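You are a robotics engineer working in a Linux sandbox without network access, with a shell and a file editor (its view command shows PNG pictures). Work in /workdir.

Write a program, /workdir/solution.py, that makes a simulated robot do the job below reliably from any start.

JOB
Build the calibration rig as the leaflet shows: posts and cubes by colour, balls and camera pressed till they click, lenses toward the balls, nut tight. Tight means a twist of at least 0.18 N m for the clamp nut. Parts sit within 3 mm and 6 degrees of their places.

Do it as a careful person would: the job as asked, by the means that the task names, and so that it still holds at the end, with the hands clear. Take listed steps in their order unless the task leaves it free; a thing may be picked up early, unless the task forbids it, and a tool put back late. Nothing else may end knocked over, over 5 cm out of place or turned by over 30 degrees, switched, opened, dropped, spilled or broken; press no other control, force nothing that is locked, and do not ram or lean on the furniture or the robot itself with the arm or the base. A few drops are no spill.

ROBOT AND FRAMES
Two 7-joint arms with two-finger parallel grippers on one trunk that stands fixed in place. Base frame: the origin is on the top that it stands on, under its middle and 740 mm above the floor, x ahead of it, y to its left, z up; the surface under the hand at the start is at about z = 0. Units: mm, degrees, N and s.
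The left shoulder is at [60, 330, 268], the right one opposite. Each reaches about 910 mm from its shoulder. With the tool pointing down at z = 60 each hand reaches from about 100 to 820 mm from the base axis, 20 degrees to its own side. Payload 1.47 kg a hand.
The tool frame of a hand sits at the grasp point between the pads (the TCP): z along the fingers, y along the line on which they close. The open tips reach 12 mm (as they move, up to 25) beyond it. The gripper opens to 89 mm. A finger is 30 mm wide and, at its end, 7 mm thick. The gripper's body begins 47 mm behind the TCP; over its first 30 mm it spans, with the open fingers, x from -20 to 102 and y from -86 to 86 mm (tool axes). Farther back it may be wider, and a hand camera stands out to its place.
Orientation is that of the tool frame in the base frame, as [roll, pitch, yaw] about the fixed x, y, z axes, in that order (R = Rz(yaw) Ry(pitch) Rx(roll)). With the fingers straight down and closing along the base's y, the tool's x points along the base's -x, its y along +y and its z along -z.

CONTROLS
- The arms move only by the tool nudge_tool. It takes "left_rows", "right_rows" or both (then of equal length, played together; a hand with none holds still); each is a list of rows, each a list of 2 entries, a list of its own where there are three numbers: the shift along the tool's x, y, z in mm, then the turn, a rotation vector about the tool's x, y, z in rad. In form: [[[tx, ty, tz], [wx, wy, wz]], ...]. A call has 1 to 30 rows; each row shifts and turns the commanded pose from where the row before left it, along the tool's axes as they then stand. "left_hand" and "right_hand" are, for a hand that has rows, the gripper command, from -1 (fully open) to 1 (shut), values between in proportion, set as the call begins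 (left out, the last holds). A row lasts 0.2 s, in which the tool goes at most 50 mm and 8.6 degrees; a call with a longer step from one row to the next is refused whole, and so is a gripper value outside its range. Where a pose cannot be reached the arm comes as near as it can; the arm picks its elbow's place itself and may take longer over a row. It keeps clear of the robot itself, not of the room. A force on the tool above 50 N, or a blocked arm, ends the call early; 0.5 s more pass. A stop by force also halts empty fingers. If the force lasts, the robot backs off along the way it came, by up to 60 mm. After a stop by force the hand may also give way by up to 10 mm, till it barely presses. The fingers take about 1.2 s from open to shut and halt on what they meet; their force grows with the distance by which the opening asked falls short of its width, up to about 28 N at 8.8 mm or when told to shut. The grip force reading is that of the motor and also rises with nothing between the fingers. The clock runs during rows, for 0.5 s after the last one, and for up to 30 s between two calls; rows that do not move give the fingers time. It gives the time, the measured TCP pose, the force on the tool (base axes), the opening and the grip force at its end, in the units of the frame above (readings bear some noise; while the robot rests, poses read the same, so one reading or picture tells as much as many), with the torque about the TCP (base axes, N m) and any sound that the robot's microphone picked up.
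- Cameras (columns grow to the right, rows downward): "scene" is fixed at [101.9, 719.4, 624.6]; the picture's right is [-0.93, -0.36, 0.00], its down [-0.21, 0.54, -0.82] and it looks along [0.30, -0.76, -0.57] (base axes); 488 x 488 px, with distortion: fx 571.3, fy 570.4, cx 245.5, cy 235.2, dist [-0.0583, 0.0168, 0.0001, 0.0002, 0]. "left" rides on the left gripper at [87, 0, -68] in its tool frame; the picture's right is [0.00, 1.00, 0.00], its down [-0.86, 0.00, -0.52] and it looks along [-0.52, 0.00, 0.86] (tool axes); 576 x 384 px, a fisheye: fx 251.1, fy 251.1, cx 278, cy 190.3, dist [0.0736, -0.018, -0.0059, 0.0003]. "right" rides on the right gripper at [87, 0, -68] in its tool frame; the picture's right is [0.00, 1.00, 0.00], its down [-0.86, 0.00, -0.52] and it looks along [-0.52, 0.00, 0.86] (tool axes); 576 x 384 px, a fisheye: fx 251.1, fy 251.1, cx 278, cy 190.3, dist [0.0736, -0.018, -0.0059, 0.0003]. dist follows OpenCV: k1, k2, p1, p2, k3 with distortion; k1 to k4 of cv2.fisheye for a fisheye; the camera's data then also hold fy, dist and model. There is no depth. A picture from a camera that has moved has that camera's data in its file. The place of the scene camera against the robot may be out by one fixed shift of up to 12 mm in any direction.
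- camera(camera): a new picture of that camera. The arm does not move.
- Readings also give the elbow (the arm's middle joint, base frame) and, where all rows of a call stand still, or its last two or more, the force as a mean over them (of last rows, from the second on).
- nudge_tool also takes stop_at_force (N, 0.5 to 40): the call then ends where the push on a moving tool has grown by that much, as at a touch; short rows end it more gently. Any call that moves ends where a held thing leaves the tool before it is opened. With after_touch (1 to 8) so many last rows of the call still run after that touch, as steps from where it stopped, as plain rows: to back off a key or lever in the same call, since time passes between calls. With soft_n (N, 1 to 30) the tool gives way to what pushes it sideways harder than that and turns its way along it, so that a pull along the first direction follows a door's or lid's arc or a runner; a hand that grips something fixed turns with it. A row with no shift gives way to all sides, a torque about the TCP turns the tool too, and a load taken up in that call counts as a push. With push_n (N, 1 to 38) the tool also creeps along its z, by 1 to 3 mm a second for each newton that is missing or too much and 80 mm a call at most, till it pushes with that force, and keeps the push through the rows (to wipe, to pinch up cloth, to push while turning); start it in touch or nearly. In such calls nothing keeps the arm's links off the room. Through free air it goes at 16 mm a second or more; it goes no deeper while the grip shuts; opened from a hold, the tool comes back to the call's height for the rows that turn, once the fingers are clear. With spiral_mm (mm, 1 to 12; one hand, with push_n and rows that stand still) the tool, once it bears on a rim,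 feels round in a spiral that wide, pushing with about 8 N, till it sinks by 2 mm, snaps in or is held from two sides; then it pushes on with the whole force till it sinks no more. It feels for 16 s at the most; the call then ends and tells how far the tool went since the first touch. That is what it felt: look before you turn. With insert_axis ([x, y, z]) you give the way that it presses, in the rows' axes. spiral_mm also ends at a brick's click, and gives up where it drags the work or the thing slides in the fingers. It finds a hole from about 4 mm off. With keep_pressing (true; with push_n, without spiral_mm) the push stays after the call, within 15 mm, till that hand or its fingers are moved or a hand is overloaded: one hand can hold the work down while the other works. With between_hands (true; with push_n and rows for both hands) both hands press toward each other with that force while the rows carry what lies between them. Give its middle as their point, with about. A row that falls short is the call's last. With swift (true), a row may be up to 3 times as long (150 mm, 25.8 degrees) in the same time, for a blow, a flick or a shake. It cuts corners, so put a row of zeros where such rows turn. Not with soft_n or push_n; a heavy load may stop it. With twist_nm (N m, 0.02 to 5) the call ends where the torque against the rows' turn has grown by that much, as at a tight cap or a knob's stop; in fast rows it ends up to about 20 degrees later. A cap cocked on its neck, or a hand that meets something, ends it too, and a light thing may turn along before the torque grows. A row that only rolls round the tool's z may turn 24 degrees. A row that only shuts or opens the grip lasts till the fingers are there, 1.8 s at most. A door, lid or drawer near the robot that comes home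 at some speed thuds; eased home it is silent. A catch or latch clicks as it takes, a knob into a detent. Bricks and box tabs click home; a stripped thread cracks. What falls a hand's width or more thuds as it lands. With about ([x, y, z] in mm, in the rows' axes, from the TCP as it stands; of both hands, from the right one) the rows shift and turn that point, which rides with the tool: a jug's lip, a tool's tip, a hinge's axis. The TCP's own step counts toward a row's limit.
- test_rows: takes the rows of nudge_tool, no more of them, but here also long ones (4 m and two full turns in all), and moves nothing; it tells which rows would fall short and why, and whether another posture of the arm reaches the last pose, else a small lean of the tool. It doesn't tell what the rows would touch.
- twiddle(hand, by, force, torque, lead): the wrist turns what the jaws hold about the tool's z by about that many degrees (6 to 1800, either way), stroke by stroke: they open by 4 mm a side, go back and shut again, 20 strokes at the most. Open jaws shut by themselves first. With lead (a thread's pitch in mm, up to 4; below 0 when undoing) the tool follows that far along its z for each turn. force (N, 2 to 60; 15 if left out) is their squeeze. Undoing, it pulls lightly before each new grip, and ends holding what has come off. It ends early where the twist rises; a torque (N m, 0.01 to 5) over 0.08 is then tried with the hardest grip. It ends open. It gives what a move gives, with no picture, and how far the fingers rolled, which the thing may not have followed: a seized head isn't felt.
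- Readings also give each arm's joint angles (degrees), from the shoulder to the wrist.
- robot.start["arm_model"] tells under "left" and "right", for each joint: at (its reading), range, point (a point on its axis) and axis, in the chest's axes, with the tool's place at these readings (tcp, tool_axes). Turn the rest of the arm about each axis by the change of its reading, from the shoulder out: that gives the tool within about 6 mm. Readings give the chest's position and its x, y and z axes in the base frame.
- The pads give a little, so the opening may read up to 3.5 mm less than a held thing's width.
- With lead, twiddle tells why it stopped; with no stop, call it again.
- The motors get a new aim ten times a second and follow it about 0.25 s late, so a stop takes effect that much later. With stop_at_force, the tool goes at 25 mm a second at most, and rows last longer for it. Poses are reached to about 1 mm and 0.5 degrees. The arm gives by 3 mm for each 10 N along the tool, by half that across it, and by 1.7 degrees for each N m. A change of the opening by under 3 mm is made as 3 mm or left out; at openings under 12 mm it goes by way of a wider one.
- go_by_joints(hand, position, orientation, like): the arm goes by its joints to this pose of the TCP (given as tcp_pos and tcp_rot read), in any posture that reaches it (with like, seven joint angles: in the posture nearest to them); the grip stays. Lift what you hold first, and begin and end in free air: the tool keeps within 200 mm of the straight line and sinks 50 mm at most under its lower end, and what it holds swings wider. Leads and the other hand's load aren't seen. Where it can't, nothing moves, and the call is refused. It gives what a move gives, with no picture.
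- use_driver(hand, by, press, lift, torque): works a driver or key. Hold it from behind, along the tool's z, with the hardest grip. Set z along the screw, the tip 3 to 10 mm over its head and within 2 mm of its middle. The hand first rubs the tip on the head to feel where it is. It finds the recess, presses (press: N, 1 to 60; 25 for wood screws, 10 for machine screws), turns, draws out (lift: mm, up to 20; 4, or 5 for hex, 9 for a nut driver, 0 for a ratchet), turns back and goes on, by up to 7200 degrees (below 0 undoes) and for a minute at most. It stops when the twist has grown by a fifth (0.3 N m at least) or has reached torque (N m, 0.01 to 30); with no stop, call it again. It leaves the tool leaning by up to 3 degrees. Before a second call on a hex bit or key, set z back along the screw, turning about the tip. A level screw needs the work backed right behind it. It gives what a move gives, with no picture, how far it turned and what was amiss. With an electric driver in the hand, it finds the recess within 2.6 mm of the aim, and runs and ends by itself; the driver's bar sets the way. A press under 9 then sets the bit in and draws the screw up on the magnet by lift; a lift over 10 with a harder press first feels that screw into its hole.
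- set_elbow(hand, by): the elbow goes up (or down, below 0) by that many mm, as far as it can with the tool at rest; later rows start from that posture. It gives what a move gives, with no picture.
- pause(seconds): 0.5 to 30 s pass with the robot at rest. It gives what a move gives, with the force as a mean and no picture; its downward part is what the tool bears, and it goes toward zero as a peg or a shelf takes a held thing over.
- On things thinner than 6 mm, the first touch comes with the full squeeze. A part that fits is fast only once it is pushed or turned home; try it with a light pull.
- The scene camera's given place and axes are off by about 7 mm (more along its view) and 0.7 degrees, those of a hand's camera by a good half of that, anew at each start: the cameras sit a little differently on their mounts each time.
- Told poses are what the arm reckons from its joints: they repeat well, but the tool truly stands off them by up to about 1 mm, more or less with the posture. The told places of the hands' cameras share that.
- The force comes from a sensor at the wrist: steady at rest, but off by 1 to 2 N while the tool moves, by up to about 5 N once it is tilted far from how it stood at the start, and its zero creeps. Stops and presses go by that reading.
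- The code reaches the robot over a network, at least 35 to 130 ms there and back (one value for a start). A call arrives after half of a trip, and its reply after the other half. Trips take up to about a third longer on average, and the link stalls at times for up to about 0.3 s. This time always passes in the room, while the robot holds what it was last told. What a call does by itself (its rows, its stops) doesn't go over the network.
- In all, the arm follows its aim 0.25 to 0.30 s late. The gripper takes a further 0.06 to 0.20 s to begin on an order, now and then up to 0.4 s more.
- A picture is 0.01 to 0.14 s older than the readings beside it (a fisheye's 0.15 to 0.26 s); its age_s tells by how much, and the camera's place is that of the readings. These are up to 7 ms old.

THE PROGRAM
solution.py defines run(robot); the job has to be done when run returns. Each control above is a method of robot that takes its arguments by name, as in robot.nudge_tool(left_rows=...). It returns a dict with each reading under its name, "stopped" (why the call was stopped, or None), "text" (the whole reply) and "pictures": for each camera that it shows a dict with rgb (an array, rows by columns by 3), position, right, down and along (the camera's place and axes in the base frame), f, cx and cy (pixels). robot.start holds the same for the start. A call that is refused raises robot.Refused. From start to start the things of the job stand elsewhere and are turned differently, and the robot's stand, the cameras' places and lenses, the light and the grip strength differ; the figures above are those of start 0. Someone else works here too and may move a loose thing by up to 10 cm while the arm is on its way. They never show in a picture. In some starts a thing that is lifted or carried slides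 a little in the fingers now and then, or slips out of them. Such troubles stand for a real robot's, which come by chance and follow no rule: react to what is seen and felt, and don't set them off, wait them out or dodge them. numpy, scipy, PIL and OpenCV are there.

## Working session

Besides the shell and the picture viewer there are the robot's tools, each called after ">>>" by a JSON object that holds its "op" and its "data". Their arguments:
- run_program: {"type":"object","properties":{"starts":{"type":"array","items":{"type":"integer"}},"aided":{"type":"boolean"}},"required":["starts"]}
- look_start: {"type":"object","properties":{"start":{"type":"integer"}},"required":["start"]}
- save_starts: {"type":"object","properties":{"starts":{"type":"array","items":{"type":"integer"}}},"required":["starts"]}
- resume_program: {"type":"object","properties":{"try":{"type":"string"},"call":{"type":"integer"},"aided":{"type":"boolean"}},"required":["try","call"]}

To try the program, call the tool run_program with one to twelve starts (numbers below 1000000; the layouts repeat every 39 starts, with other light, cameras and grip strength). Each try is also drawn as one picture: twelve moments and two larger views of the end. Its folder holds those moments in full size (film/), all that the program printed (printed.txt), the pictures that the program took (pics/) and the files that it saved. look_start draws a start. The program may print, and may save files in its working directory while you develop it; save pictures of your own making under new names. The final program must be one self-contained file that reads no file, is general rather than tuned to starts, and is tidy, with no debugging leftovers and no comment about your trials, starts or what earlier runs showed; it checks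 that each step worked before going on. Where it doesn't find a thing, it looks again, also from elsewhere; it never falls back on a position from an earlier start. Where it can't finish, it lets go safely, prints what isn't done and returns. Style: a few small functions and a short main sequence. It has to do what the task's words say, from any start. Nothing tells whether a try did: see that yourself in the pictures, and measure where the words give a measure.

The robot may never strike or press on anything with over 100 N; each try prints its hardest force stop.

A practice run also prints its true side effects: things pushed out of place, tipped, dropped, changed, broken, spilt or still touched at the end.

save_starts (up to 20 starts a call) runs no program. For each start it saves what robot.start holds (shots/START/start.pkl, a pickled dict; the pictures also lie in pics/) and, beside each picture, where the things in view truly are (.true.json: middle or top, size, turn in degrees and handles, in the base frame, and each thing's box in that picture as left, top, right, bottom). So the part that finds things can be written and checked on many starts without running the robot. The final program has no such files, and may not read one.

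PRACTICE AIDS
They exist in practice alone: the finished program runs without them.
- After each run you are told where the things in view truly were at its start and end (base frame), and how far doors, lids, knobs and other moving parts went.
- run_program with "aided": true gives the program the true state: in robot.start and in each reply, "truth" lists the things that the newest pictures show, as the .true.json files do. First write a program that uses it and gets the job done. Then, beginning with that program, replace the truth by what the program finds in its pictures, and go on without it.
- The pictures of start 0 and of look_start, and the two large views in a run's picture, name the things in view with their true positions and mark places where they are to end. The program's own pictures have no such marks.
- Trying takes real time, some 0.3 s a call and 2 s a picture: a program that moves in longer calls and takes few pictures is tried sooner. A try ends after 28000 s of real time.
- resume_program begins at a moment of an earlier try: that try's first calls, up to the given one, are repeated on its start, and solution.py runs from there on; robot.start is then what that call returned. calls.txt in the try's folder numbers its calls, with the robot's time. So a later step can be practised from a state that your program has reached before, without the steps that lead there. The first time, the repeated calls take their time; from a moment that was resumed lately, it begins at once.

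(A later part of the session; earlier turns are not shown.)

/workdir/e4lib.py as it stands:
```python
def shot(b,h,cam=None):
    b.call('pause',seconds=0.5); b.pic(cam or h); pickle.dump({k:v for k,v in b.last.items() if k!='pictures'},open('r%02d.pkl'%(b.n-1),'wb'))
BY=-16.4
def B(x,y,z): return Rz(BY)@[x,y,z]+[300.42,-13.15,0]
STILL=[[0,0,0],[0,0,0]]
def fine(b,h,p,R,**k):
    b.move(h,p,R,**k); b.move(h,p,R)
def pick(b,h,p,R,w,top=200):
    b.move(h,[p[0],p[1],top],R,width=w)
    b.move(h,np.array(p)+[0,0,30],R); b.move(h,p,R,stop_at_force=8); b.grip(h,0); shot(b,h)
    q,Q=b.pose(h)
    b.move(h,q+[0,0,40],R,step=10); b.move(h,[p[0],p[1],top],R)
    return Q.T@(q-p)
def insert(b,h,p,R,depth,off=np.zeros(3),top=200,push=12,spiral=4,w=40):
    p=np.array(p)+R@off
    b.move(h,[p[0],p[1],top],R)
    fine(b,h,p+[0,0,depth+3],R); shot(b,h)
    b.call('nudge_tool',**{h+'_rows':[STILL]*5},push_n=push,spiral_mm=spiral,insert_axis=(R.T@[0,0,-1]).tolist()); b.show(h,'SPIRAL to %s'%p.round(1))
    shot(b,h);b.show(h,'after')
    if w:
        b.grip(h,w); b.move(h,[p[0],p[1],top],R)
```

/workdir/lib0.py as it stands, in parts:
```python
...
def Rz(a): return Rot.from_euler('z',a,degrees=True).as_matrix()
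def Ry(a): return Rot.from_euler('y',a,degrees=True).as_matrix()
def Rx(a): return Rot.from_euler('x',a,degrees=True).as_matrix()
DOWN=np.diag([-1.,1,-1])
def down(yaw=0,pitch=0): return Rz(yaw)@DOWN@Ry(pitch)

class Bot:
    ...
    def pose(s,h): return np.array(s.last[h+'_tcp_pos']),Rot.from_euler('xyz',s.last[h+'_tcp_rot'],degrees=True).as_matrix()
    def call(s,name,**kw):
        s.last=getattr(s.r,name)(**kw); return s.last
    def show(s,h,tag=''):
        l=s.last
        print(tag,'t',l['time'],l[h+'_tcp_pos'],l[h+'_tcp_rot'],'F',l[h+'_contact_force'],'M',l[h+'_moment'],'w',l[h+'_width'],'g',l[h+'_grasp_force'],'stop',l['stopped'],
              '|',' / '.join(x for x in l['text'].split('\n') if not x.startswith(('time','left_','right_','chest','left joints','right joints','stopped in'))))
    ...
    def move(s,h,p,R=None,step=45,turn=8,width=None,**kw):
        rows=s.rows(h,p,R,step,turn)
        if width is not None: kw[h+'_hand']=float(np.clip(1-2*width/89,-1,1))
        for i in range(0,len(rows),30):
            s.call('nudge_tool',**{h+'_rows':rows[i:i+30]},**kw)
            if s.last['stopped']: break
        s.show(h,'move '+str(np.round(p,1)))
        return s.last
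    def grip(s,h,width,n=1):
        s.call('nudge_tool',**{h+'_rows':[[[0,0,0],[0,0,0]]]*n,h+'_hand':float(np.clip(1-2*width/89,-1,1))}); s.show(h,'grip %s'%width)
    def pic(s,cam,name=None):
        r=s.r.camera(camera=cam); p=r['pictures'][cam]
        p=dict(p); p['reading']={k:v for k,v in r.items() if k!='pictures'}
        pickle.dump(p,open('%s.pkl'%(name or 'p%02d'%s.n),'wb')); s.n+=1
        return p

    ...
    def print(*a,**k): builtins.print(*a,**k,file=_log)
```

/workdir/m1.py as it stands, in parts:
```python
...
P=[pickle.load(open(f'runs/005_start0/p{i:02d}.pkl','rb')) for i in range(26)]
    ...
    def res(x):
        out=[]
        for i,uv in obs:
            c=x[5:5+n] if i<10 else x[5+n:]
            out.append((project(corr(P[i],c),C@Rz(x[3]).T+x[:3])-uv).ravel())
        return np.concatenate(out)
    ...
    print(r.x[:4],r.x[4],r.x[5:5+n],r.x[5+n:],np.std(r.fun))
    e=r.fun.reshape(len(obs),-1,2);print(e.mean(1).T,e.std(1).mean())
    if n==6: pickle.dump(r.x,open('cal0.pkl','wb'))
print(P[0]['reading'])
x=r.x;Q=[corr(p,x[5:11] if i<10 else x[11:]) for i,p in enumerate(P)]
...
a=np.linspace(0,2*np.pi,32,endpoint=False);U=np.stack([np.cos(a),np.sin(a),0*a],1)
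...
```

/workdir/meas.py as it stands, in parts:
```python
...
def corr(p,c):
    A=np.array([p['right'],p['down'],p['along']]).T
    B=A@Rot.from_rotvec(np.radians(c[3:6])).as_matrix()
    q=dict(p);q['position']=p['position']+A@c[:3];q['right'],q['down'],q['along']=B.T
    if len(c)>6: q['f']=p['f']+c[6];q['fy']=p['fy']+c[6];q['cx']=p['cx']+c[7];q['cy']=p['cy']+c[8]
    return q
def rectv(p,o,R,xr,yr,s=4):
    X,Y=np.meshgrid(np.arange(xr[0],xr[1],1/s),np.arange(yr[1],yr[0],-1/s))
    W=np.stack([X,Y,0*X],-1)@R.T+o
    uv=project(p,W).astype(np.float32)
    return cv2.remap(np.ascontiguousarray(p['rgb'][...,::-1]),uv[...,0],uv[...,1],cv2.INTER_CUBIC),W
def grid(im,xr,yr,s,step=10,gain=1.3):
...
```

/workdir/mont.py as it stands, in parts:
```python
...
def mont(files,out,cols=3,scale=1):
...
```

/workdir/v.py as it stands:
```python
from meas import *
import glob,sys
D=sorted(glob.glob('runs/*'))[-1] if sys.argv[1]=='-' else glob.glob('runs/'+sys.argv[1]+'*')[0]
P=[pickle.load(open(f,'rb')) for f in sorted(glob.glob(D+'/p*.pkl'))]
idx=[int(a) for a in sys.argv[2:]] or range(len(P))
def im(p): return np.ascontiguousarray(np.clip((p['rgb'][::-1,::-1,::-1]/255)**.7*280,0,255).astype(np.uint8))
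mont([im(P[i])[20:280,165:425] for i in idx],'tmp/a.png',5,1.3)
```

View /workdir/tmp/a.png

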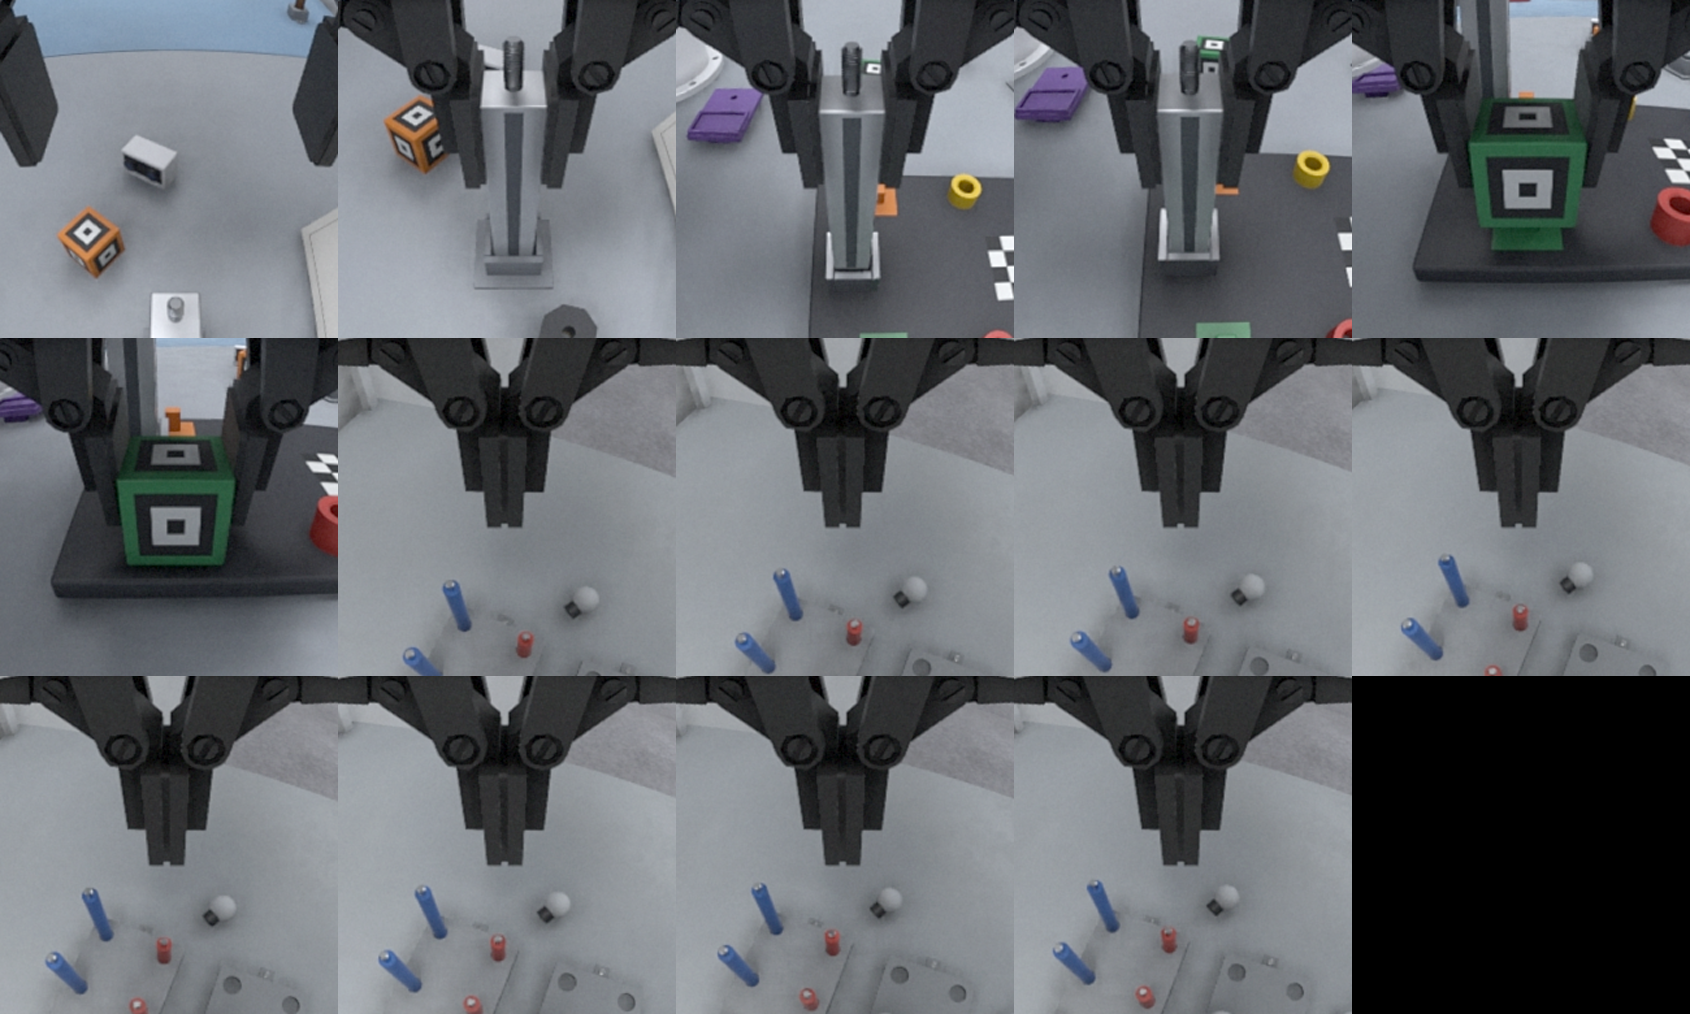

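```bash
cd /workdir; cat >> e4lib.py <<'E'
SH={'left':np.array([60,330,268.]),'right':np.array([60,-330,268.])}
def azim(h,p): return np.degrees(np.arctan2(p[1]-SH[h][1],p[0]-SH[h][0]))
def split(h,p,R):
    ax=np.cross([0,0,-1],R[:,2]);s=np.linalg.norm(ax);sw=ax/max(s,1e-9)*np.arctan2(s,-R[2,2])
    Y=Rot.from_rotvec(-sw).as_matrix()@R@DOWN;a=azim(h,p)
    return sw,(np.degrees(np.arctan2(Y[1,0],Y[0,0]))-a)%360+a
def travel(b,h,p,R,width=None):
    p0,R0=b.pose(h);p=np.array(p,float);s0,y0=split(h,p0,R0);s1,y1=split(h,p,R)
    n=int(1+max(np.linalg.norm(p-p0)/45,(abs(y1-y0)+np.degrees(np.linalg.norm(s1-s0)))/8))
    Rs=[Rot.from_rotvec(s0+(s1-s0)*t).as_matrix()@down(y0+(y1-y0)*t) for t in np.linspace(0,1,n+1)]
    rows=[[(A.T@(p-p0)/n).tolist(),Rot.from_matrix(A.T@C).as_rotvec().tolist()] for A,C in zip(Rs,Rs[1:])]
    kw={} if width is None else {h+'_hand':1-2*width/89}
    for i in range(0,n,30): b.call('nudge_tool',**{h+'_rows':rows[i:i+30]},**kw)
    b.show(h,'travel %s'%b.last[h+'_joint angles'])
    assert np.linalg.norm(b.pose(h)[0]-p)<8
def pick(b,h,p,R,w,top=200):
    travel(b,h,[p[0],p[1],top],R,width=w)
    b.move(h,np.array(p)+[0,0,30],R); b.move(h,p,R,stop_at_force=8); b.grip(h,0); shot(b,h)
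    q,Q=b.pose(h)
    b.move(h,q+[0,0,40],R,step=10); b.move(h,[p[0],p[1],top],R)
    return Q.T@(q-p)*[1,0,1]
def insert(b,h,p,R,depth,off=np.zeros(3),top=200,push=10,spiral=3,w=40,err=[0,0,0],click=0):
    p=np.array(p)+R@off+err
    travel(b,h,[p[0],p[1],top],R)
    fine(b,h,p+[0,0,depth+4],R); shot(b,h)
    b.move(h,p-[0,0,3],R,stop_at_force=4,step=3); left=b.pose(h)[0][2]-p[2]; b.show(h,'TOUCH left %.1f'%left)
    ax=(R.T@[0,0,-1]).tolist()
    if left>depth-2:
        b.call('nudge_tool',**{h+'_rows':[STILL]*2},push_n=push,spiral_mm=spiral,insert_axis=ax); b.show(h,'SPIRAL left %.1f'%(b.pose(h)[0][2]-p[2]))
    if click:
        for k in range(6):
            b.call('nudge_tool',**{h+'_rows':[[list(ax),[0,0,0]]]*2}); b.show(h,'PUSH left %.1f'%(b.pose(h)[0][2]-p[2]))
            if 'click' in b.last['text'] or b.last[h+'_contact_force'][2]>35: break
        print('KEYS',[k for k in b.last if not k.startswith(('left','right'))])
    shot(b,h)
    if w:
        b.grip(h,w); b.move(h,[p[0],p[1],top],R)
E
cat > e4.py <<'E'
def run(robot):
    b=Bot(robot); h='left'
    o=pick(b,h,[460,170,105],down(90),45)
    insert(b,h,B(-108,0,114),down(90+BY),22,o)
    travel(b,h,[330,400,250],down(90))
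    h='right'
    for p,t,L,e in (((392,-290),(-25,-58),52,0),((392,-238),(45,-58),72,1),((448,-290),(113.3,-40),92,2)):
        o=pick(b,h,[*p,L-5],down(-90),35,160)
        insert(b,h,B(*t,L+4),down(-90),14,o,160,w=30,err=[e,0,0])
    o=pick(b,h,[328,-290,37],down(-90),45,160)
    insert(b,h,B(45,-58,84-7+34),down(-90),7,o,160,click=1)
    travel(b,h,[330,-400,250],down(-90))
    h='left'
    R=down(66,-30);travel(b,h,[135,225,200],R,width=80);b.move(h,[135,225,70],R);shot(b,h)
    pick(b,h,[130,215,30],R,80)
    travel(b,h,B(-108,0,200),down(180+BY,-30));shot(b,h)
    travel(b,h,B(-108,0,165),down(180+BY,-30));shot(b,h)
E
cat lib0.py e4lib.py e4.py > solution.py
cat > lg.sh <<'E'
D=$(ls -d runs/* | tail -1); grep -E "$1" $D/log.txt | sed -E 's/the commanded pose now.*got//; s/the force on the tool changed by as much as was asked/FORCE/; s/stop None//; s/stopped in row//' | cut -c1-${2:-230} | head -${3:-40}
E
```

```text
(no output)
```

>>> {"op": "run_program", "data": {"starts": [0]}}

```text
start 0: the program crashed; ended at 141 s after 102 calls; force stops 0; side effects: none; picture: runs/009_start0/film.png
truly, at the start (base frame, mm): rig base middle [300.0, -13.0, 17.0], turned -16.0 degrees; red post middle [392.0, -342.0, 29.0], turned -90.0 degrees; yellow post middle [392.0, -238.0, 39.0], turned -90.0 degrees; blue post middle [448.0, -290.0, 49.0], turned -90.0 degrees; red post middle [392.0, -290.0, 29.0], turned -90.0 degrees; blue post middle [448.0, -342.0, 49.0], turned -90.0 degrees; yellow post middle [448.0, -238.0, 39.0], turned -90.0 degrees; green tag cube middle [274.0, 199.0, 17.0], turned -115.0 degrees; orange tag cube middle [396.0, 254.0, 17.0], turned -39.0 degrees; camera mast middle [460.0, 170.0, 66.0], turned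 -90.0 degrees; camera bracket middle [127.0, 208.0, 9.0], turned -114.0 degrees; marker ball middle [186.0, -163.0, 11.0], turned 66.0 degrees; marker ball middle [177.0, -215.0, 11.0], turned 77.0 degrees; marker ball middle [216.0, -321.0, 11.0], turned 2.0 degrees; marker ball middle [362.0, -236.0, 11.0], turned -21.0 degrees; marker ball middle [328.0, -290.0, 19.0], turned -90.0 degrees
truly, at the end (base frame, mm): rig base middle [300.0, -13.0, 17.0], turned -16.0 degrees; red post middle [392.0, -342.0, 29.0], turned -90.0 degrees; blue post middle [397.0, -83.0, 58.0], turned -96.0 degrees; blue post middle [448.0, -342.0, 49.0], turned -90.0 degrees; yellow post middle [448.0, -238.0, 39.0], turned -90.0 degrees; green tag cube middle [274.0, 199.0, 17.0], turned -115.0 degrees; orange tag cube middle [396.0, 254.0, 17.0], turned -39.0 degrees; camera mast middle [197.0, 17.0, 75.0], turned -107.0 degrees; camera bracket middle [127.0, 208.0, 9.0], turned -114.0 degrees; marker ball middle [186.0, -163.0, 11.0], turned 66.0 degrees; marker ball middle [177.0, -215.0, 11.0], turned 77.0 degrees; marker ball middle [216.0, -321.0, 11.0], turned 2.0 degrees; marker ball middle [362.0, -236.0, 11.0], turned -21.0 degrees; marker ball middle [361.0, -406.0, 11.0], turned -31.0 degrees; clamp nut middle [486.0, 120.0, 9.0], turned 7.0 degrees; stereo camera middle [437.0, 337.0, 15.0], turned -121.0 degrees
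Traceback (most recent call last):
  File "solution.py", line 142, in run
    R=down(66,-30);travel(b,h,[135,225,200],R,width=80);b.move(h,[135,225,70],R);shot(b,h)
                   ~~~~~~^^^^^^^^^^^^^^^^^^^^^^^^^^^^^^
  File "solution.py", line 106, in travel
    assert np.linalg.norm(b.pose(h)[0]-p)<8
           ^^^^^^^^^^^^^^^^^^^^^^^^^^^^^^^^
AssertionError
```

```bash
cd /workdir; sh lg.sh "^[A-Z]|reach|left the"; sh lg.sh ^travel 110; python3 v.py - 4 5 11 12 13 14 15 16 17 18
```

```text
TOUCH left 0.3 t 19.8 [196.7, 18.0, 113.7] [-179.9, -0.2, -106.9] F [-0.1, 0.1, 0.5] M [0.03, 0.0, 0.01] w 20.2 g 27.2 stop  10 (left hand): FORCE;  | 
TOUCH left 12.1 t 50.8 [259.8, -61.1, 79.4] [179.9, -0.2, 89.9] F [0.3, -0.2, 0.0] M [0.04, 0.05, 0.0] w 11.9 g 27.9 stop  4 (right hand): FORCE;  | 
SPIRAL left -0.8 t 59.6 [261.6, -60.8, 66.5] [-179.0, 0.1, 90.6] F [-0.3, 0.1, 0.8] M [0.01, 0.0, 0.0] w 11.9 g 27.7 stop  2 (right hand): it sank and bears again, or is held from two sides; the commanded pose is now the measured 
TOUCH left 12.2 t 80.8 [328.3, -80.7, 88.2] [180.0, 0.4, 89.5] F [-0.3, -0.2, 0.6] M [-0.01, 0.02, 0.0] w 11.9 g 28.0 stop  4 (right hand): FORCE;  | 
SPIRAL left -0.4 t 83.9 [327.4, -81.5, 75.6] [179.9, 0.0, 89.5] F [0.3, 0.4, 0.7] M [0.02, 0.01, 0.0] w 11.9 g 27.7 stop  2 (right hand): it sank and bears again, or is held from two sides; the commanded pose is now the measured o
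TOUCH left 11.6 t 106.3 [398.4, -82.2, 107.5] [179.9, 0.2, 90.4] F [-0.9, 0.1, -0.4] M [0.01, 0.06, 0.0] w 11.9 g 27.8 stop  4 (right hand): FORCE;  | 
TOUCH left 1.1 t 126.3 [327.2, -80.7, 112.0] [179.8, -0.2, 89.8] F [1.5, -0.2, 0.2] M [0.03, -0.06, 0.0] w 23.8 g 28.1 stop  5 (right hand): FORCE;  | heard: snap
PUSH left 0.0 t 127.3 [327.1, -80.9, 110.9] [179.8, -0.2, 89.8] F [1.6, -0.4, 2.7] M [-0.01, -0.06, 0.01] w 23.8 g 27.6  | 
PUSH left 0.0 t 128.4 [327.3, -80.6, 110.9] [179.9, -0.1, 89.9] F [0.4, -1.0, 7.4] M [-0.09, 0.01, 0.0] w 23.8 g 27.8  | 
PUSH left 0.0 t 129.4 [327.2, -80.0, 110.9] [179.9, -0.1, 89.9] F [-0.7, -1.5, 11.7] M [-0.16, 0.09, 0.0] w 23.8 g 28.3  | 
PUSH left 0.2 t 130.4 [328.1, -79.8, 111.1] [180.0, -0.2, 89.9] F [-2.4, -1.6, 16.0] M [-0.1, 0.23, 0.01] w 23.8 g 27.9  | 
PUSH left 0.0 t 131.4 [328.7, -79.5, 110.9] [179.8, -0.3, 89.9] F [-2.4, -1.5, 19.1] M [-0.12, 0.16, 0.01] w 23.8 g 28.1  | 
PUSH left -0.4 t 132.5 [330.0, -78.2, 110.5] [179.5, -0.4, 89.9] F [-1.4, -1.3, 22.0] M [-0.07, 0.11, 0.0] w 23.8 g 27.9  | 
KEYS ['stopped', 'text', 'time', 'chest position', 'chest axes', 'pictures']
travel [18.7, -5.3, 3.1, 127.7, 0.4, 57.8, -68.5] t 3.0 [460.0, 169.7, 199.2] [179.8, 0.1, -90.1] F [-0.1, -0.
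travel [39.0, -26.3, 25.1, 144.4, 12.4, 60.0, -50.8] t 14.0 [197.6, 18.7, 201.0] [-179.8, -0.1, -106.4] F [0.1
travel [14.0, -43.2, -22.6, 146.6, -15.8, 75.2, -88.8] t 26.8 [329.8, 400.9, 250.2] [179.7, 0.0, -90.1] F [0.4
travel [-9.8, -22.6, 16.5, 150.1, 7.6, 51.7, -89.2] t 34.8 [391.4, -290.5, 160.5] [179.8, 0.3, 89.9] F [0.4, 0
travel [10.6, -27.8, 41.0, 148.9, 22.2, 55.0, -54.8] t 45.6 [261.4, -62.1, 160.3] [-179.8, -0.1, 89.7] F [0.3,
travel [-6.0, -20.5, 21.1, 148.0, 9.4, 51.6, -82.0] t 66.2 [391.3, -237.7, 159.6] [-179.9, -0.1, 90.0] F [0.2,
travel [4.4, -18.7, 37.7, 144.1, 14.4, 51.5, -58.6] t 76.5 [327.6, -80.7, 158.9] [179.8, -0.1, 90.0] F [0.2, 0
travel [-8.8, -10.2, 14.5, 139.4, 3.1, 50.4, -86.5] t 90.1 [448.9, -289.8, 160.1] [180.0, 0.1, 90.0] F [0.3, 0
travel [5.1, -5.0, 30.7, 133.8, 3.0, 50.5, -56.5] t 101.0 [399.5, -83.0, 159.1] [179.8, 0.2, 90.3] F [-0.1, 0.
travel [0.2, -36.5, 8.1, 160.5, 6.0, 56.0, -86.5] t 111.5 [327.8, -290.0, 158.8] [-179.8, -0.1, 89.9] F [0.0, 
travel [10.4, -18.1, 32.0, 144.5, 12.1, 51.2, -56.8] t 121.7 [326.2, -80.6, 161.0] [179.6, -0.3, 90.4] F [0.4,
travel [-5.5, -40.3, -6.9, 147.2, -5.1, 72.9, -98.9] t 139.3 [329.5, -399.4, 251.9] [180.0, 0.4, 89.6] F [0.1,
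travel [25.6, -73.2, 8.8, 166.7, -9.5, 87.6, -75.0] t 141.0 [217.3, 299.9, 220.8] [-176.5, 17.6, -103.1] F [0.Traceback (most recent call last):
  File "/workdir/v.py", line 7, in <module>
    mont([im(P[i])[20:280,165:425] for i in idx],'tmp/a.png',5,1.3)
             ~^^^
IndexError: list index out of range
```

View /workdir/tmp/a.png

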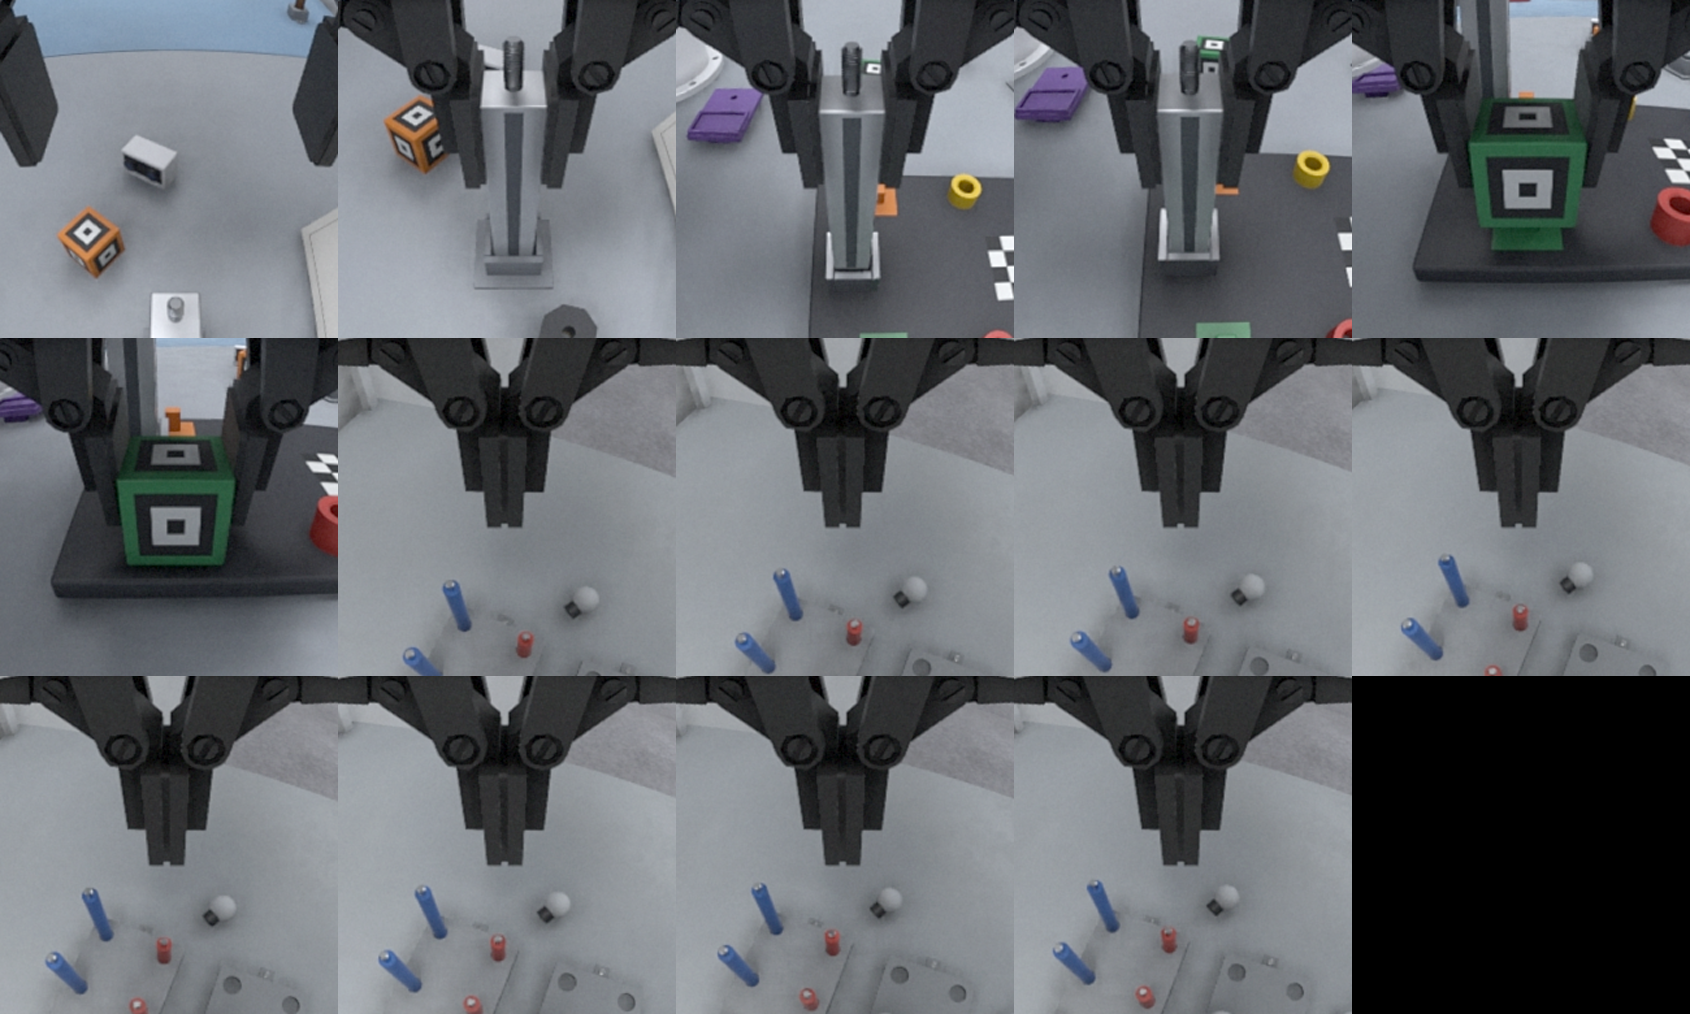

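```bash
cd /workdir; python3 - <<'E'
src=open('m1.py').read().split("print(P[0]['reading'])")[0].replace("+x[:3])-uv","+[x[0],x[1],12.3])-uv").replace("C@Rz","C*.99@Rz").replace(";print(e.mean(1).T,e.std(1).mean())","")
exec(src)
x=r.x
def L(run,i,h='l'): return corr(pickle.load(open(f'runs/{run:03d}_start0/p{i:02d}.pkl','rb')),x[5:11] if h=='l' else x[11:])
def V(p,o,R,xr,yr,s,st=5,g=1.5): return grid(rectv(p,np.array(o,float),R,xr,yr,s)[0],xr,yr,s,st,g)
o=[]
o.append(V(L(4,13),[127,208,14],Rz(-114),(-45,45),(-35,35),6.5))
o.append(V(L(4,15),[437,337,30],Rz(-121),(-32,32),(-25,25),9,g=1))
o.append(V(L(6,10),np.array([433.6,331.4,0])+Rz(55.2)@[-6.5,0,0],Rz(-34.8)@Rx(90),(-32,32),(-10,40),9,g=2))
o.append(V(L(8,1),[460,170.5,0],Rx(90),(-32,32),(90,140),9))
o.append(V(L(5,25,'r'),[361,-406,11],Rz(59),(-21,21),(-16,16),14))
o.append(V(L(5,23,'r'),[392,-290,0],Rz(-138)@Rx(90),(-45,45),(-5,65),6.5))
o.append(V(L(4,16),[486,120,17],Rz(7),(-21,21),(-16,16),14,g=3))
o.append(V(L(4,14),[274,199,34],Rz(-115),(-24,24),(-19,19),12,g=1))
r7=pickle.load(open('runs/007_start0/r16.pkl','rb'));R=Rot.from_euler('xyz',r7['left_tcp_rot'],degrees=True).as_matrix()
o.append(V(L(7,13),np.array([128,207,0])+Rz(-114)@[37,0,0],Rz(-24)@Rx(90),(-32,32),(-15,35),9,g=2))
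mont(o,'tmp/a.png',3,1)
E
```

```text
[ 327.21  -21.05 2012.98  -16.41] -1783.759362009331 [ 1.39 -0.    2.1  -0.23  0.15  0.15] [-2.78  3.73  3.89  0.05  0.32 -0.12] 0.2606128607466864
```

View /workdir/tmp/a.png

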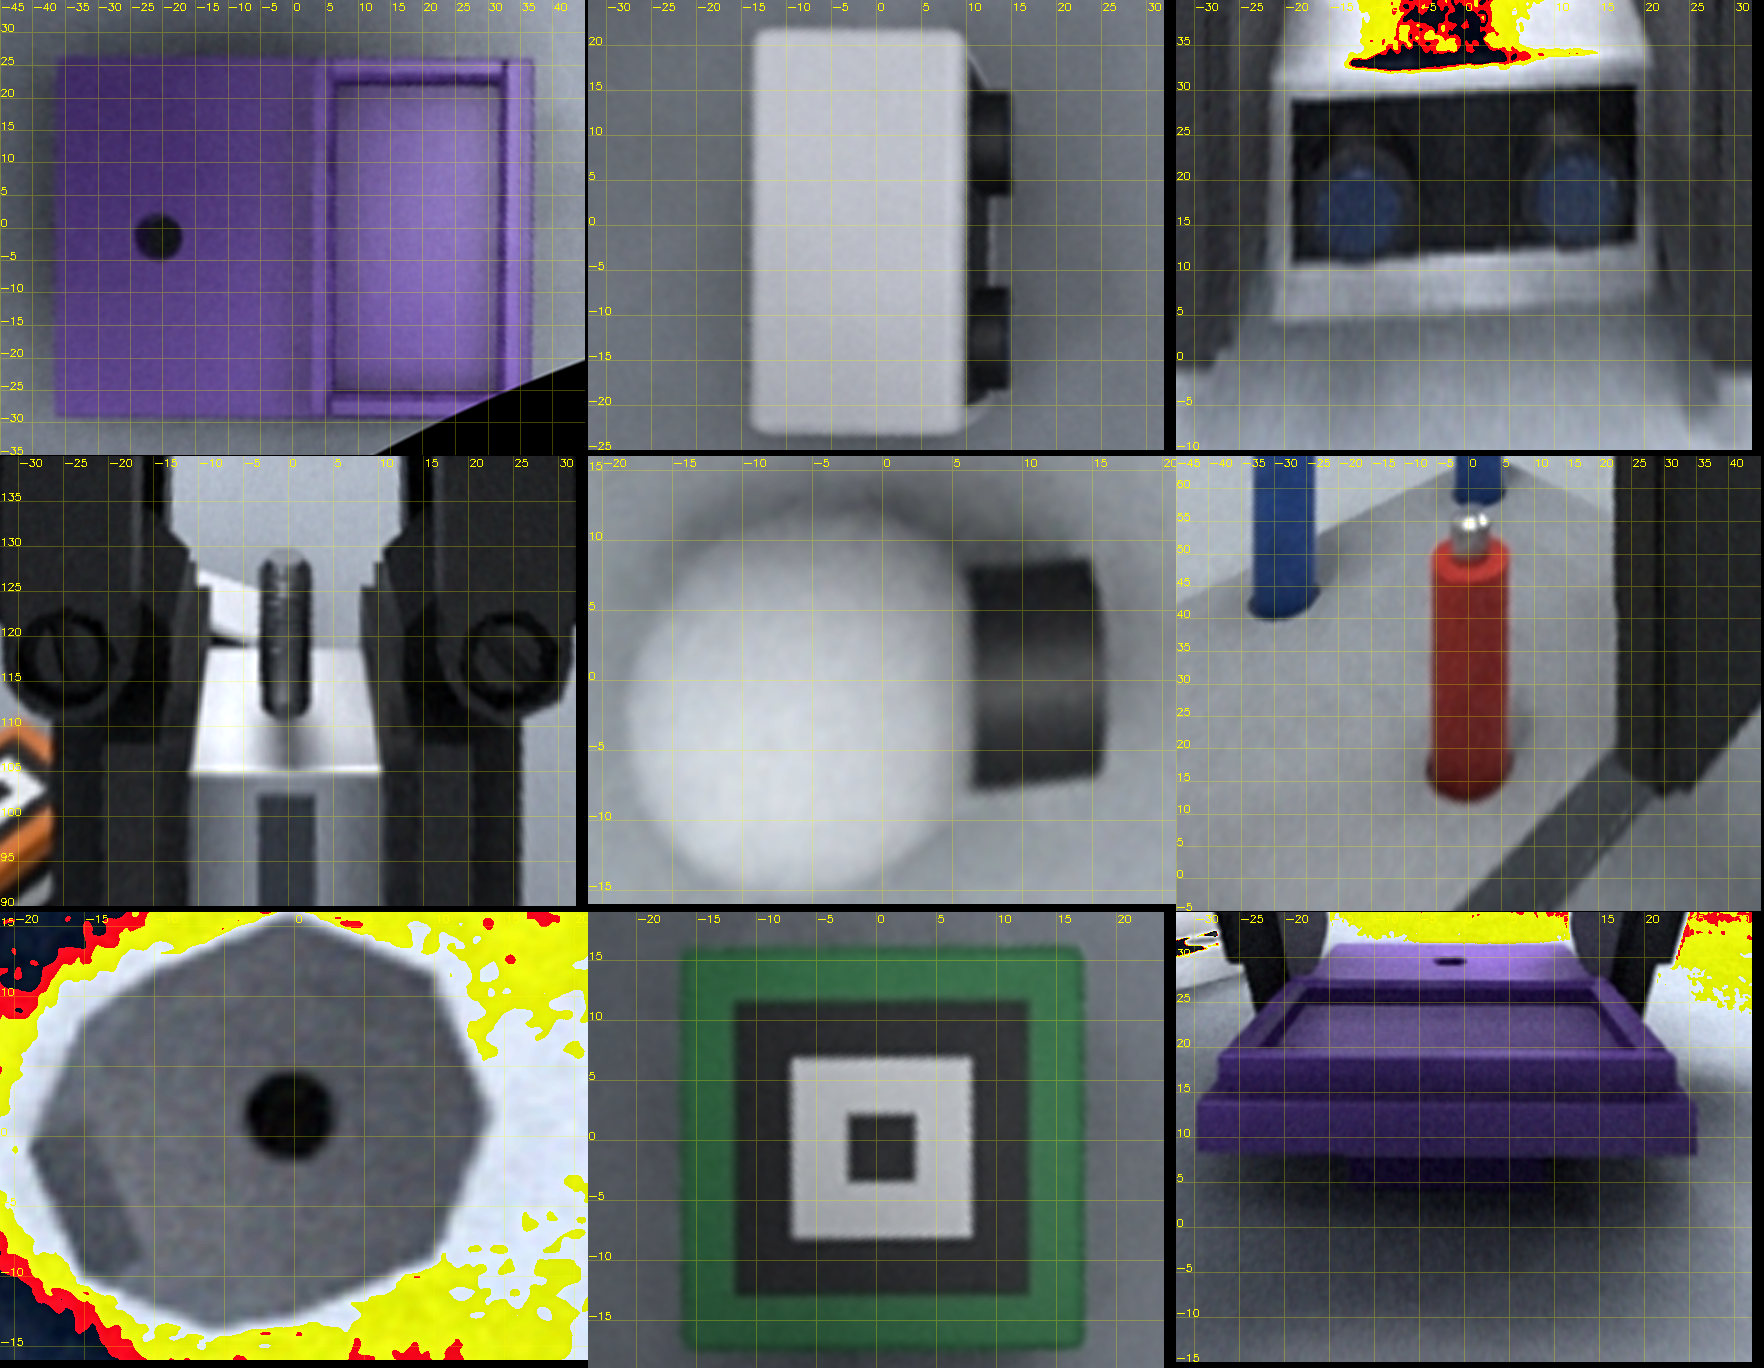

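```bash
cd /workdir; tail -3 runs/009_start0/calls.txt; cat > e5.py <<'E'
def run(robot):
    b=Bot(robot); h='left'
    travel(b,h,[250,600,250],down(200))
    h='right'
    travel(b,h,[400,-100,220],down(-90))
    p=np.array([127,208.5,24])+Rz(-114)@[-9,-1,0]
    o=pick(b,h,p,down(246),78)
    insert(b,h,B(-96,0,138),down(180+BY+180),16,o,w=75)
    travel(b,h,[400,-100,220],down(-90))
    travel(b,h,[330,-400,250],down(-90))
    h='left'
    o=pick(b,h,[485.4,121.3,30.5],down(74.5-45),42)
    travel(b,h,[400,100,200],down(90))
    insert(b,h,B(-108,0,158.5),down(120),10,o,w=0,push=6)
    for k in range(4):
        b.call('twiddle',hand=h,by=1800,lead=1,torque=0.25,force=15); b.show(h,'TWIDDLE'); shot(b,h)
        if 'twist' in b.last['text']: break
    b.move(h,b.pose(h)[0]+[0,0,60],width=60);shot(b,h)
    p=np.array([437,337,32])+Rz(-121)@[-2,-.7,0]
    travel(b,h,[400,100,220],down(90))
    o=pick(b,h,p,down(59),70)
    travel(b,h,[400,100,220],down(90))
    insert(b,h,B(-68,0,160),down(180+BY),4,o,w=70,click=1);shot(b,h)
E
sed -i "s/if 'click' in b.last\['text'\] or/if 'heard' in b.last['text'] or/; s/for k in range(6)/for k in range(3)/" e4lib.py
cat lib0.py e4lib.py e5.py > solution.py
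```

```text
100 136.3 s nudge_tool
101 139.3 s nudge_tool
102 141.0 s nudge_tool
```

>>> {"op": "resume_program", "data": {"try": "009_start0", "call": 101}}

```text
start 0: the program crashed; ended at 148 s after 3 calls; force stops 0; side effects: none; picture: runs/010_start0/film.png
truly, at the start (base frame, mm): rig base middle [300.0, -13.0, 17.0], turned -16.0 degrees; red post middle [392.0, -342.0, 29.0], turned -90.0 degrees; yellow post middle [392.0, -238.0, 39.0], turned -90.0 degrees; blue post middle [448.0, -290.0, 49.0], turned -90.0 degrees; red post middle [392.0, -290.0, 29.0], turned -90.0 degrees; blue post middle [448.0, -342.0, 49.0], turned -90.0 degrees; yellow post middle [448.0, -238.0, 39.0], turned -90.0 degrees; green tag cube middle [274.0, 199.0, 17.0], turned -115.0 degrees; orange tag cube middle [396.0, 254.0, 17.0], turned -39.0 degrees; camera mast middle [460.0, 170.0, 66.0], turned -90.0 degrees; camera bracket middle [127.0, 208.0, 9.0], turned -114.0 degrees; marker ball middle [186.0, -163.0, 11.0], turned 66.0 degrees; marker ball middle [177.0, -215.0, 11.0], turned 77.0 degrees; marker ball middle [216.0, -321.0, 11.0], turned 2.0 degrees; marker ball middle [362.0, -236.0, 11.0], turned -21.0 degrees; marker ball middle [328.0, -290.0, 19.0], turned -90.0 degrees
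truly, at the end (base frame, mm): rig base middle [300.0, -13.0, 17.0], turned -16.0 degrees; red post middle [392.0, -342.0, 29.0], turned -90.0 degrees; yellow post middle [327.0, -81.0, 48.0], turned -91.0 degrees; blue post middle [397.0, -83.0, 58.0], turned -96.0 degrees; red post middle [260.0, -62.0, 38.0], turned -81.0 degrees; blue post middle [448.0, -342.0, 49.0], turned -90.0 degrees; yellow post middle [448.0, -238.0, 39.0], turned -90.0 degrees; green tag cube middle [274.0, 199.0, 17.0], turned -115.0 degrees; orange tag cube middle [396.0, 254.0, 17.0], turned -39.0 degrees; camera mast middle [197.0, 17.0, 75.0], turned -107.0 degrees; camera bracket middle [127.0, 208.0, 9.0], turned -114.0 degrees; marker ball middle [186.0, -163.0, 11.0], turned 66.0 degrees; marker ball middle [177.0, -215.0, 11.0], turned 77.0 degrees; marker ball middle [216.0, -321.0, 11.0], turned 2.0 degrees; marker ball middle [362.0, -236.0, 11.0], turned -21.0 degrees; marker ball middle [327.0, -81.0, 93.0], turned -91.0 degrees
Traceback (most recent call last):
  File "solution.py", line 135, in run
    o=pick(b,h,p,down(246),78)
  File "solution.py", line 108, in pick
    travel(b,h,[p[0],p[1],top],R,width=w)
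    ~~~~~~^^^^^^^^^^^^^^^^^^^^^^^^^^^^^^^
  File "solution.py", line 106, in travel
    assert np.linalg.norm(b.pose(h)[0]-p)<8
           ^^^^^^^^^^^^^^^^^^^^^^^^^^^^^^^^
AssertionError
```

```bash
cd /workdir; sh lg.sh "^[A-Z]|reach|left the|^grip 0" 420 24; python3 v.py -
```

```text
travel [24.2, 6.3, 50.5, 115.5, -5.3, 60.9, 4.4] t 147.9 [200.0, 133.3, 207.6] [-179.8, 0.3, 72.7] F [-0.7, 0.1, 0.5] M [-0.01, -0.05, 0.0] w 78.1 g 0.2 stop  9 (left hand): the arm was blocked (arm near the other arm); the commanded pose is now the measured one | right hand out of reach, approached as far as the arm can: row 9 (row 9: the arm would meet the other arm; short by 20.0 mm and 1.0 degrees) / stops so farTraceback (most recent call last):
  File "/workdir/v.py", line 7, in <module>
    mont([im(P[i])[20:280,165:425] for i in idx],'tmp/a.png',5,1.3)
    ~~~~^^^^^^^^^^^^^^^^^^^^^^^^^^^^^^^^^^^^^^^^^^^^^^^^^^^^^^^^^^^
  File "/workdir/mont.py", line 5, in mont
    h=max(i.shape[0] for i in ims);w=max(i.shape[1] for i in ims)
ValueError: max() iterable argument is empty
```

```bash
cd /workdir; cat > e6.py <<'E'
import re,time
def path_rows(b,h,ps):
    p0,R0=b.pose(h);rows=[]
    for p,R in ps:
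        p=np.array(p,float);s0,y0=split(h,p0,R0);s1,y1=split(h,p,R)
        n=int(1+(abs(y1-y0)+np.degrees(np.linalg.norm(s1-s0)))/60)
        Rs=[Rot.from_rotvec(s0+(s1-s0)*t).as_matrix()@down(y0+(y1-y0)*t) for t in np.linspace(0,1,n+1)]
        rows+=[[(A.T@(p-p0)/n).tolist(),Rot.from_matrix(A.T@C).as_rotvec().tolist()] for A,C in zip(Rs,Rs[1:])]
        p0,R0=p,R
    return rows
def inward(b,h,c,az,z,R,rs):
    u=np.array([np.cos(np.radians(az)),np.sin(np.radians(az)),0]);c=np.array([c[0],c[1],z])
    rows=path_rows(b,h,[(c+u*r,R) for r in rs])
    t=b.r.test_rows(**{h+'_rows':rows})['text'];m=re.search(r'\(row (\d+): ([^;]*)',t)
    if not m: return 'all'
    k=int(m[1])-1-(len(rows)-len(rs))
    return '%s%s'%(rs[k-1] if k>0 else 'X',m[2].replace("the arm would meet the ",'').replace("robot's body",'B').replace('other arm','O').replace(' at its end (1 is at the shoulder)','').replace('joint ','j').replace(' ',''))
def run(robot):
    b=Bot(robot);t0=time.time()
    b.call('go_by_joints',hand='left',position=[330,650,300],orientation=[180,0,50],like=[-50,-20,0,120,0,80,0]);b.show('left',str(b.last['left_joint angles']))
    b.call('go_by_joints',hand='right',position=[420,-250,250],orientation=[180,0,10],like=[12,-20,0,130,0,70,0]);b.show('right',str(b.last['right_joint angles']))
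    rs=[450,400]+list(range(370,50,-15))
    for z in (25,120,220):
        for tilt in (-45,-25,0,20,40,60):
            print('OWN z',z,'tilt',tilt,[inward(b,'right',SH['right'],30,z,Rz(30)@Ry(tilt)@down(tw),rs) for tw in (20,90,180)])
    print(time.time()-t0)
    for pos,like in (([330,650,300],[-50,-20,0,120,0,80,0]),([60,830,330],[-90,0,0,100,0,80,0]),([-290,680,330],[-135,0,0,100,0,80,0]),([-440,330,330],[-175,0,0,100,0,80,0])):
        try: b.call('go_by_joints',hand='left',position=pos,orientation=[180,0,-like[0]],like=like)
        except robot.Refused as e: print('REF',e);continue
        print('PARK',b.last['left_joint angles'],b.last['stopped'])
        for z,tilt in ((25,0),(25,-35),(200,0)):
            print('OTHER z',z,'tilt',tilt,[inward(b,'right',SH['left'],az,z,Rz(az+180)@Ry(tilt)@down(-90),rs) for az in (-45,-70,-95)])
        b.pic('scene');b.pic('left')
E
cat lib0.py e4lib.py e6.py > solution.py
```

```text
(no output)
```

>>> {"op": "run_program", "data": {"starts": [0]}}

```text
start 0: the program ran to its end; ended at 22 s after 104 calls; force stops 0; side effects: none; picture: runs/011_start0/film.png
truly, at the start (base frame, mm): rig base middle [300.0, -13.0, 17.0], turned -16.0 degrees; red post middle [392.0, -342.0, 29.0], turned -90.0 degrees; yellow post middle [392.0, -238.0, 39.0], turned -90.0 degrees; blue post middle [448.0, -290.0, 49.0], turned -90.0 degrees; red post middle [392.0, -290.0, 29.0], turned -90.0 degrees; blue post middle [448.0, -342.0, 49.0], turned -90.0 degrees; yellow post middle [448.0, -238.0, 39.0], turned -90.0 degrees; green tag cube middle [274.0, 199.0, 17.0], turned -115.0 degrees; orange tag cube middle [396.0, 254.0, 17.0], turned -39.0 degrees; camera mast middle [460.0, 170.0, 66.0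], turned -90.0 degrees; camera bracket middle [127.0, 208.0, 9.0], turned -114.0 degrees; marker ball middle [186.0, -163.0, 11.0], turned 66.0 degrees; marker ball middle [177.0, -215.0, 11.0], turned 77.0 degrees; marker ball middle [216.0, -321.0, 11.0], turned 2.0 degrees; marker ball middle [362.0, -236.0, 11.0], turned -21.0 degrees; marker ball middle [328.0, -290.0, 19.0], turned -90.0 degrees
truly, at the end (base frame, mm): rig base middle [300.0, -13.0, 17.0], turned -16.0 degrees; red post middle [392.0, -342.0, 29.0], turned -90.0 degrees; yellow post middle [392.0, -238.0, 39.0], turned -90.0 degrees; blue post middle [448.0, -290.0, 49.0], turned -90.0 degrees; red post middle [392.0, -290.0, 29.0], turned -90.0 degrees; blue post middle [448.0, -342.0, 49.0], turned -90.0 degrees; yellow post middle [448.0, -238.0, 39.0], turned -90.0 degrees; green tag cube middle [274.0, 199.0, 17.0], turned -115.0 degrees; orange tag cube middle [396.0, 254.0, 17.0], turned -39.0 degrees; camera mast middle [460.0, 170.0, 66.0], turned -90.0 degrees; camera bracket middle [127.0, 208.0, 9.0], turned -114.0 degrees; marker ball middle [186.0, -163.0, 11.0], turned 66.0 degrees; marker ball middle [177.0, -215.0, 11.0], turned 77.0 degrees; marker ball middle [216.0, -321.0, 11.0], turned 2.0 degrees; marker ball middle [362.0, -236.0, 11.0], turned -21.0 degrees; marker ball middle [328.0, -290.0, 19.0], turned -90.0 degrees
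```

```bash
cd /workdir; sh lg.sh . 130 50
```

```text
[-44.8, -11.9, -4.7, 117.7, -0.8, 74.0, 0.8] t 3.7 [329.5, 649.9, 300.1] [179.8, -0.2, 50.0] F [0.4, 0.2, 0.3] M [-0.03, 0.07, 0.0
[11.2, -20.3, 1.3, 133.7, 0.4, 66.6, 2.1] t 7.3 [420.0, -249.8, 249.5] [179.9, -0.1, 10.1] F [0.5, -0.1, 0.3] M [0.01, 0.06, 0.0] 
OWN z 25 tilt -45 ['280B', '280B', '295B']
OWN z 25 tilt -25 ['235B', '235B', '235B']
OWN z 25 tilt 0 ['205B', '190B', '190B']
OWN z 25 tilt 20 ['145B', '145B', '100B']
OWN z 25 tilt 40 ['100B', '130B', '85B']
OWN z 25 tilt 60 ['85B', '130B', '100B']
OWN z 120 tilt -45 ['280B', '295B', '295B']
OWN z 120 tilt -25 ['295B', '265j4', '265j4']
OWN z 120 tilt 0 ['175B', '160B', '130B']
OWN z 120 tilt 20 ['130B', '130B', '100B']
OWN z 120 tilt 40 ['85B', '115B', '85B']
OWN z 120 tilt 60 ['70B', '115B', '85B']
OWN z 220 tilt -45 ['340B', '295j2,4', '295j2,4']
OWN z 220 tilt -25 ['205B', '175B', '160B']
OWN z 220 tilt 0 ['160B', '160B', '115B']
OWN z 220 tilt 20 ['115B', '130B', '85B']
OWN z 220 tilt 40 ['70B', '115B', '70B']
OWN z 220 tilt 60 ['70B', '115B', '70B']
29.436335563659668
PARK [-44.7, -11.9, -4.7, 117.7, -0.8, 74.0, 0.8] None
OTHER z 25 tilt 0 ['175O', '175O', '450B']
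OTHER z 25 tilt -35 ['130B', '145j1,2', 'Xj2,4']
OTHER z 200 tilt 0 ['235O', '205O', '370B']
PARK [-88.6, 4.0, -1.2, 95.5, -0.1, 80.4, 0.3] None
OTHER z 25 tilt 0 ['175B', '160B', '450B']
OTHER z 25 tilt -35 ['130B', '145j1,2', 'Xj2,4']
OTHER z 200 tilt 0 ['175O', '160O', '370B']
PARK [-124.9, 3.4, -10.4, 96.2, 0.8, 80.6, -0.4] None
OTHER z 25 tilt 0 ['175B', '160B', '450B']
OTHER z 25 tilt -35 ['130B', '130j1,2', 'Xj2,4']
OTHER z 200 tilt 0 ['160O', '175O', '370B']
PARK [-165.9, 4.0, -14.7, 95.5, 0.9, 80.6, -5.8] None
OTHER z 25 tilt 0 ['175B', '160B', '450B']
OTHER z 25 tilt -35 ['130B', '145j1,2', 'Xj2,4']
OTHER z 200 tilt 0 ['175O', '175O', '370B']
```

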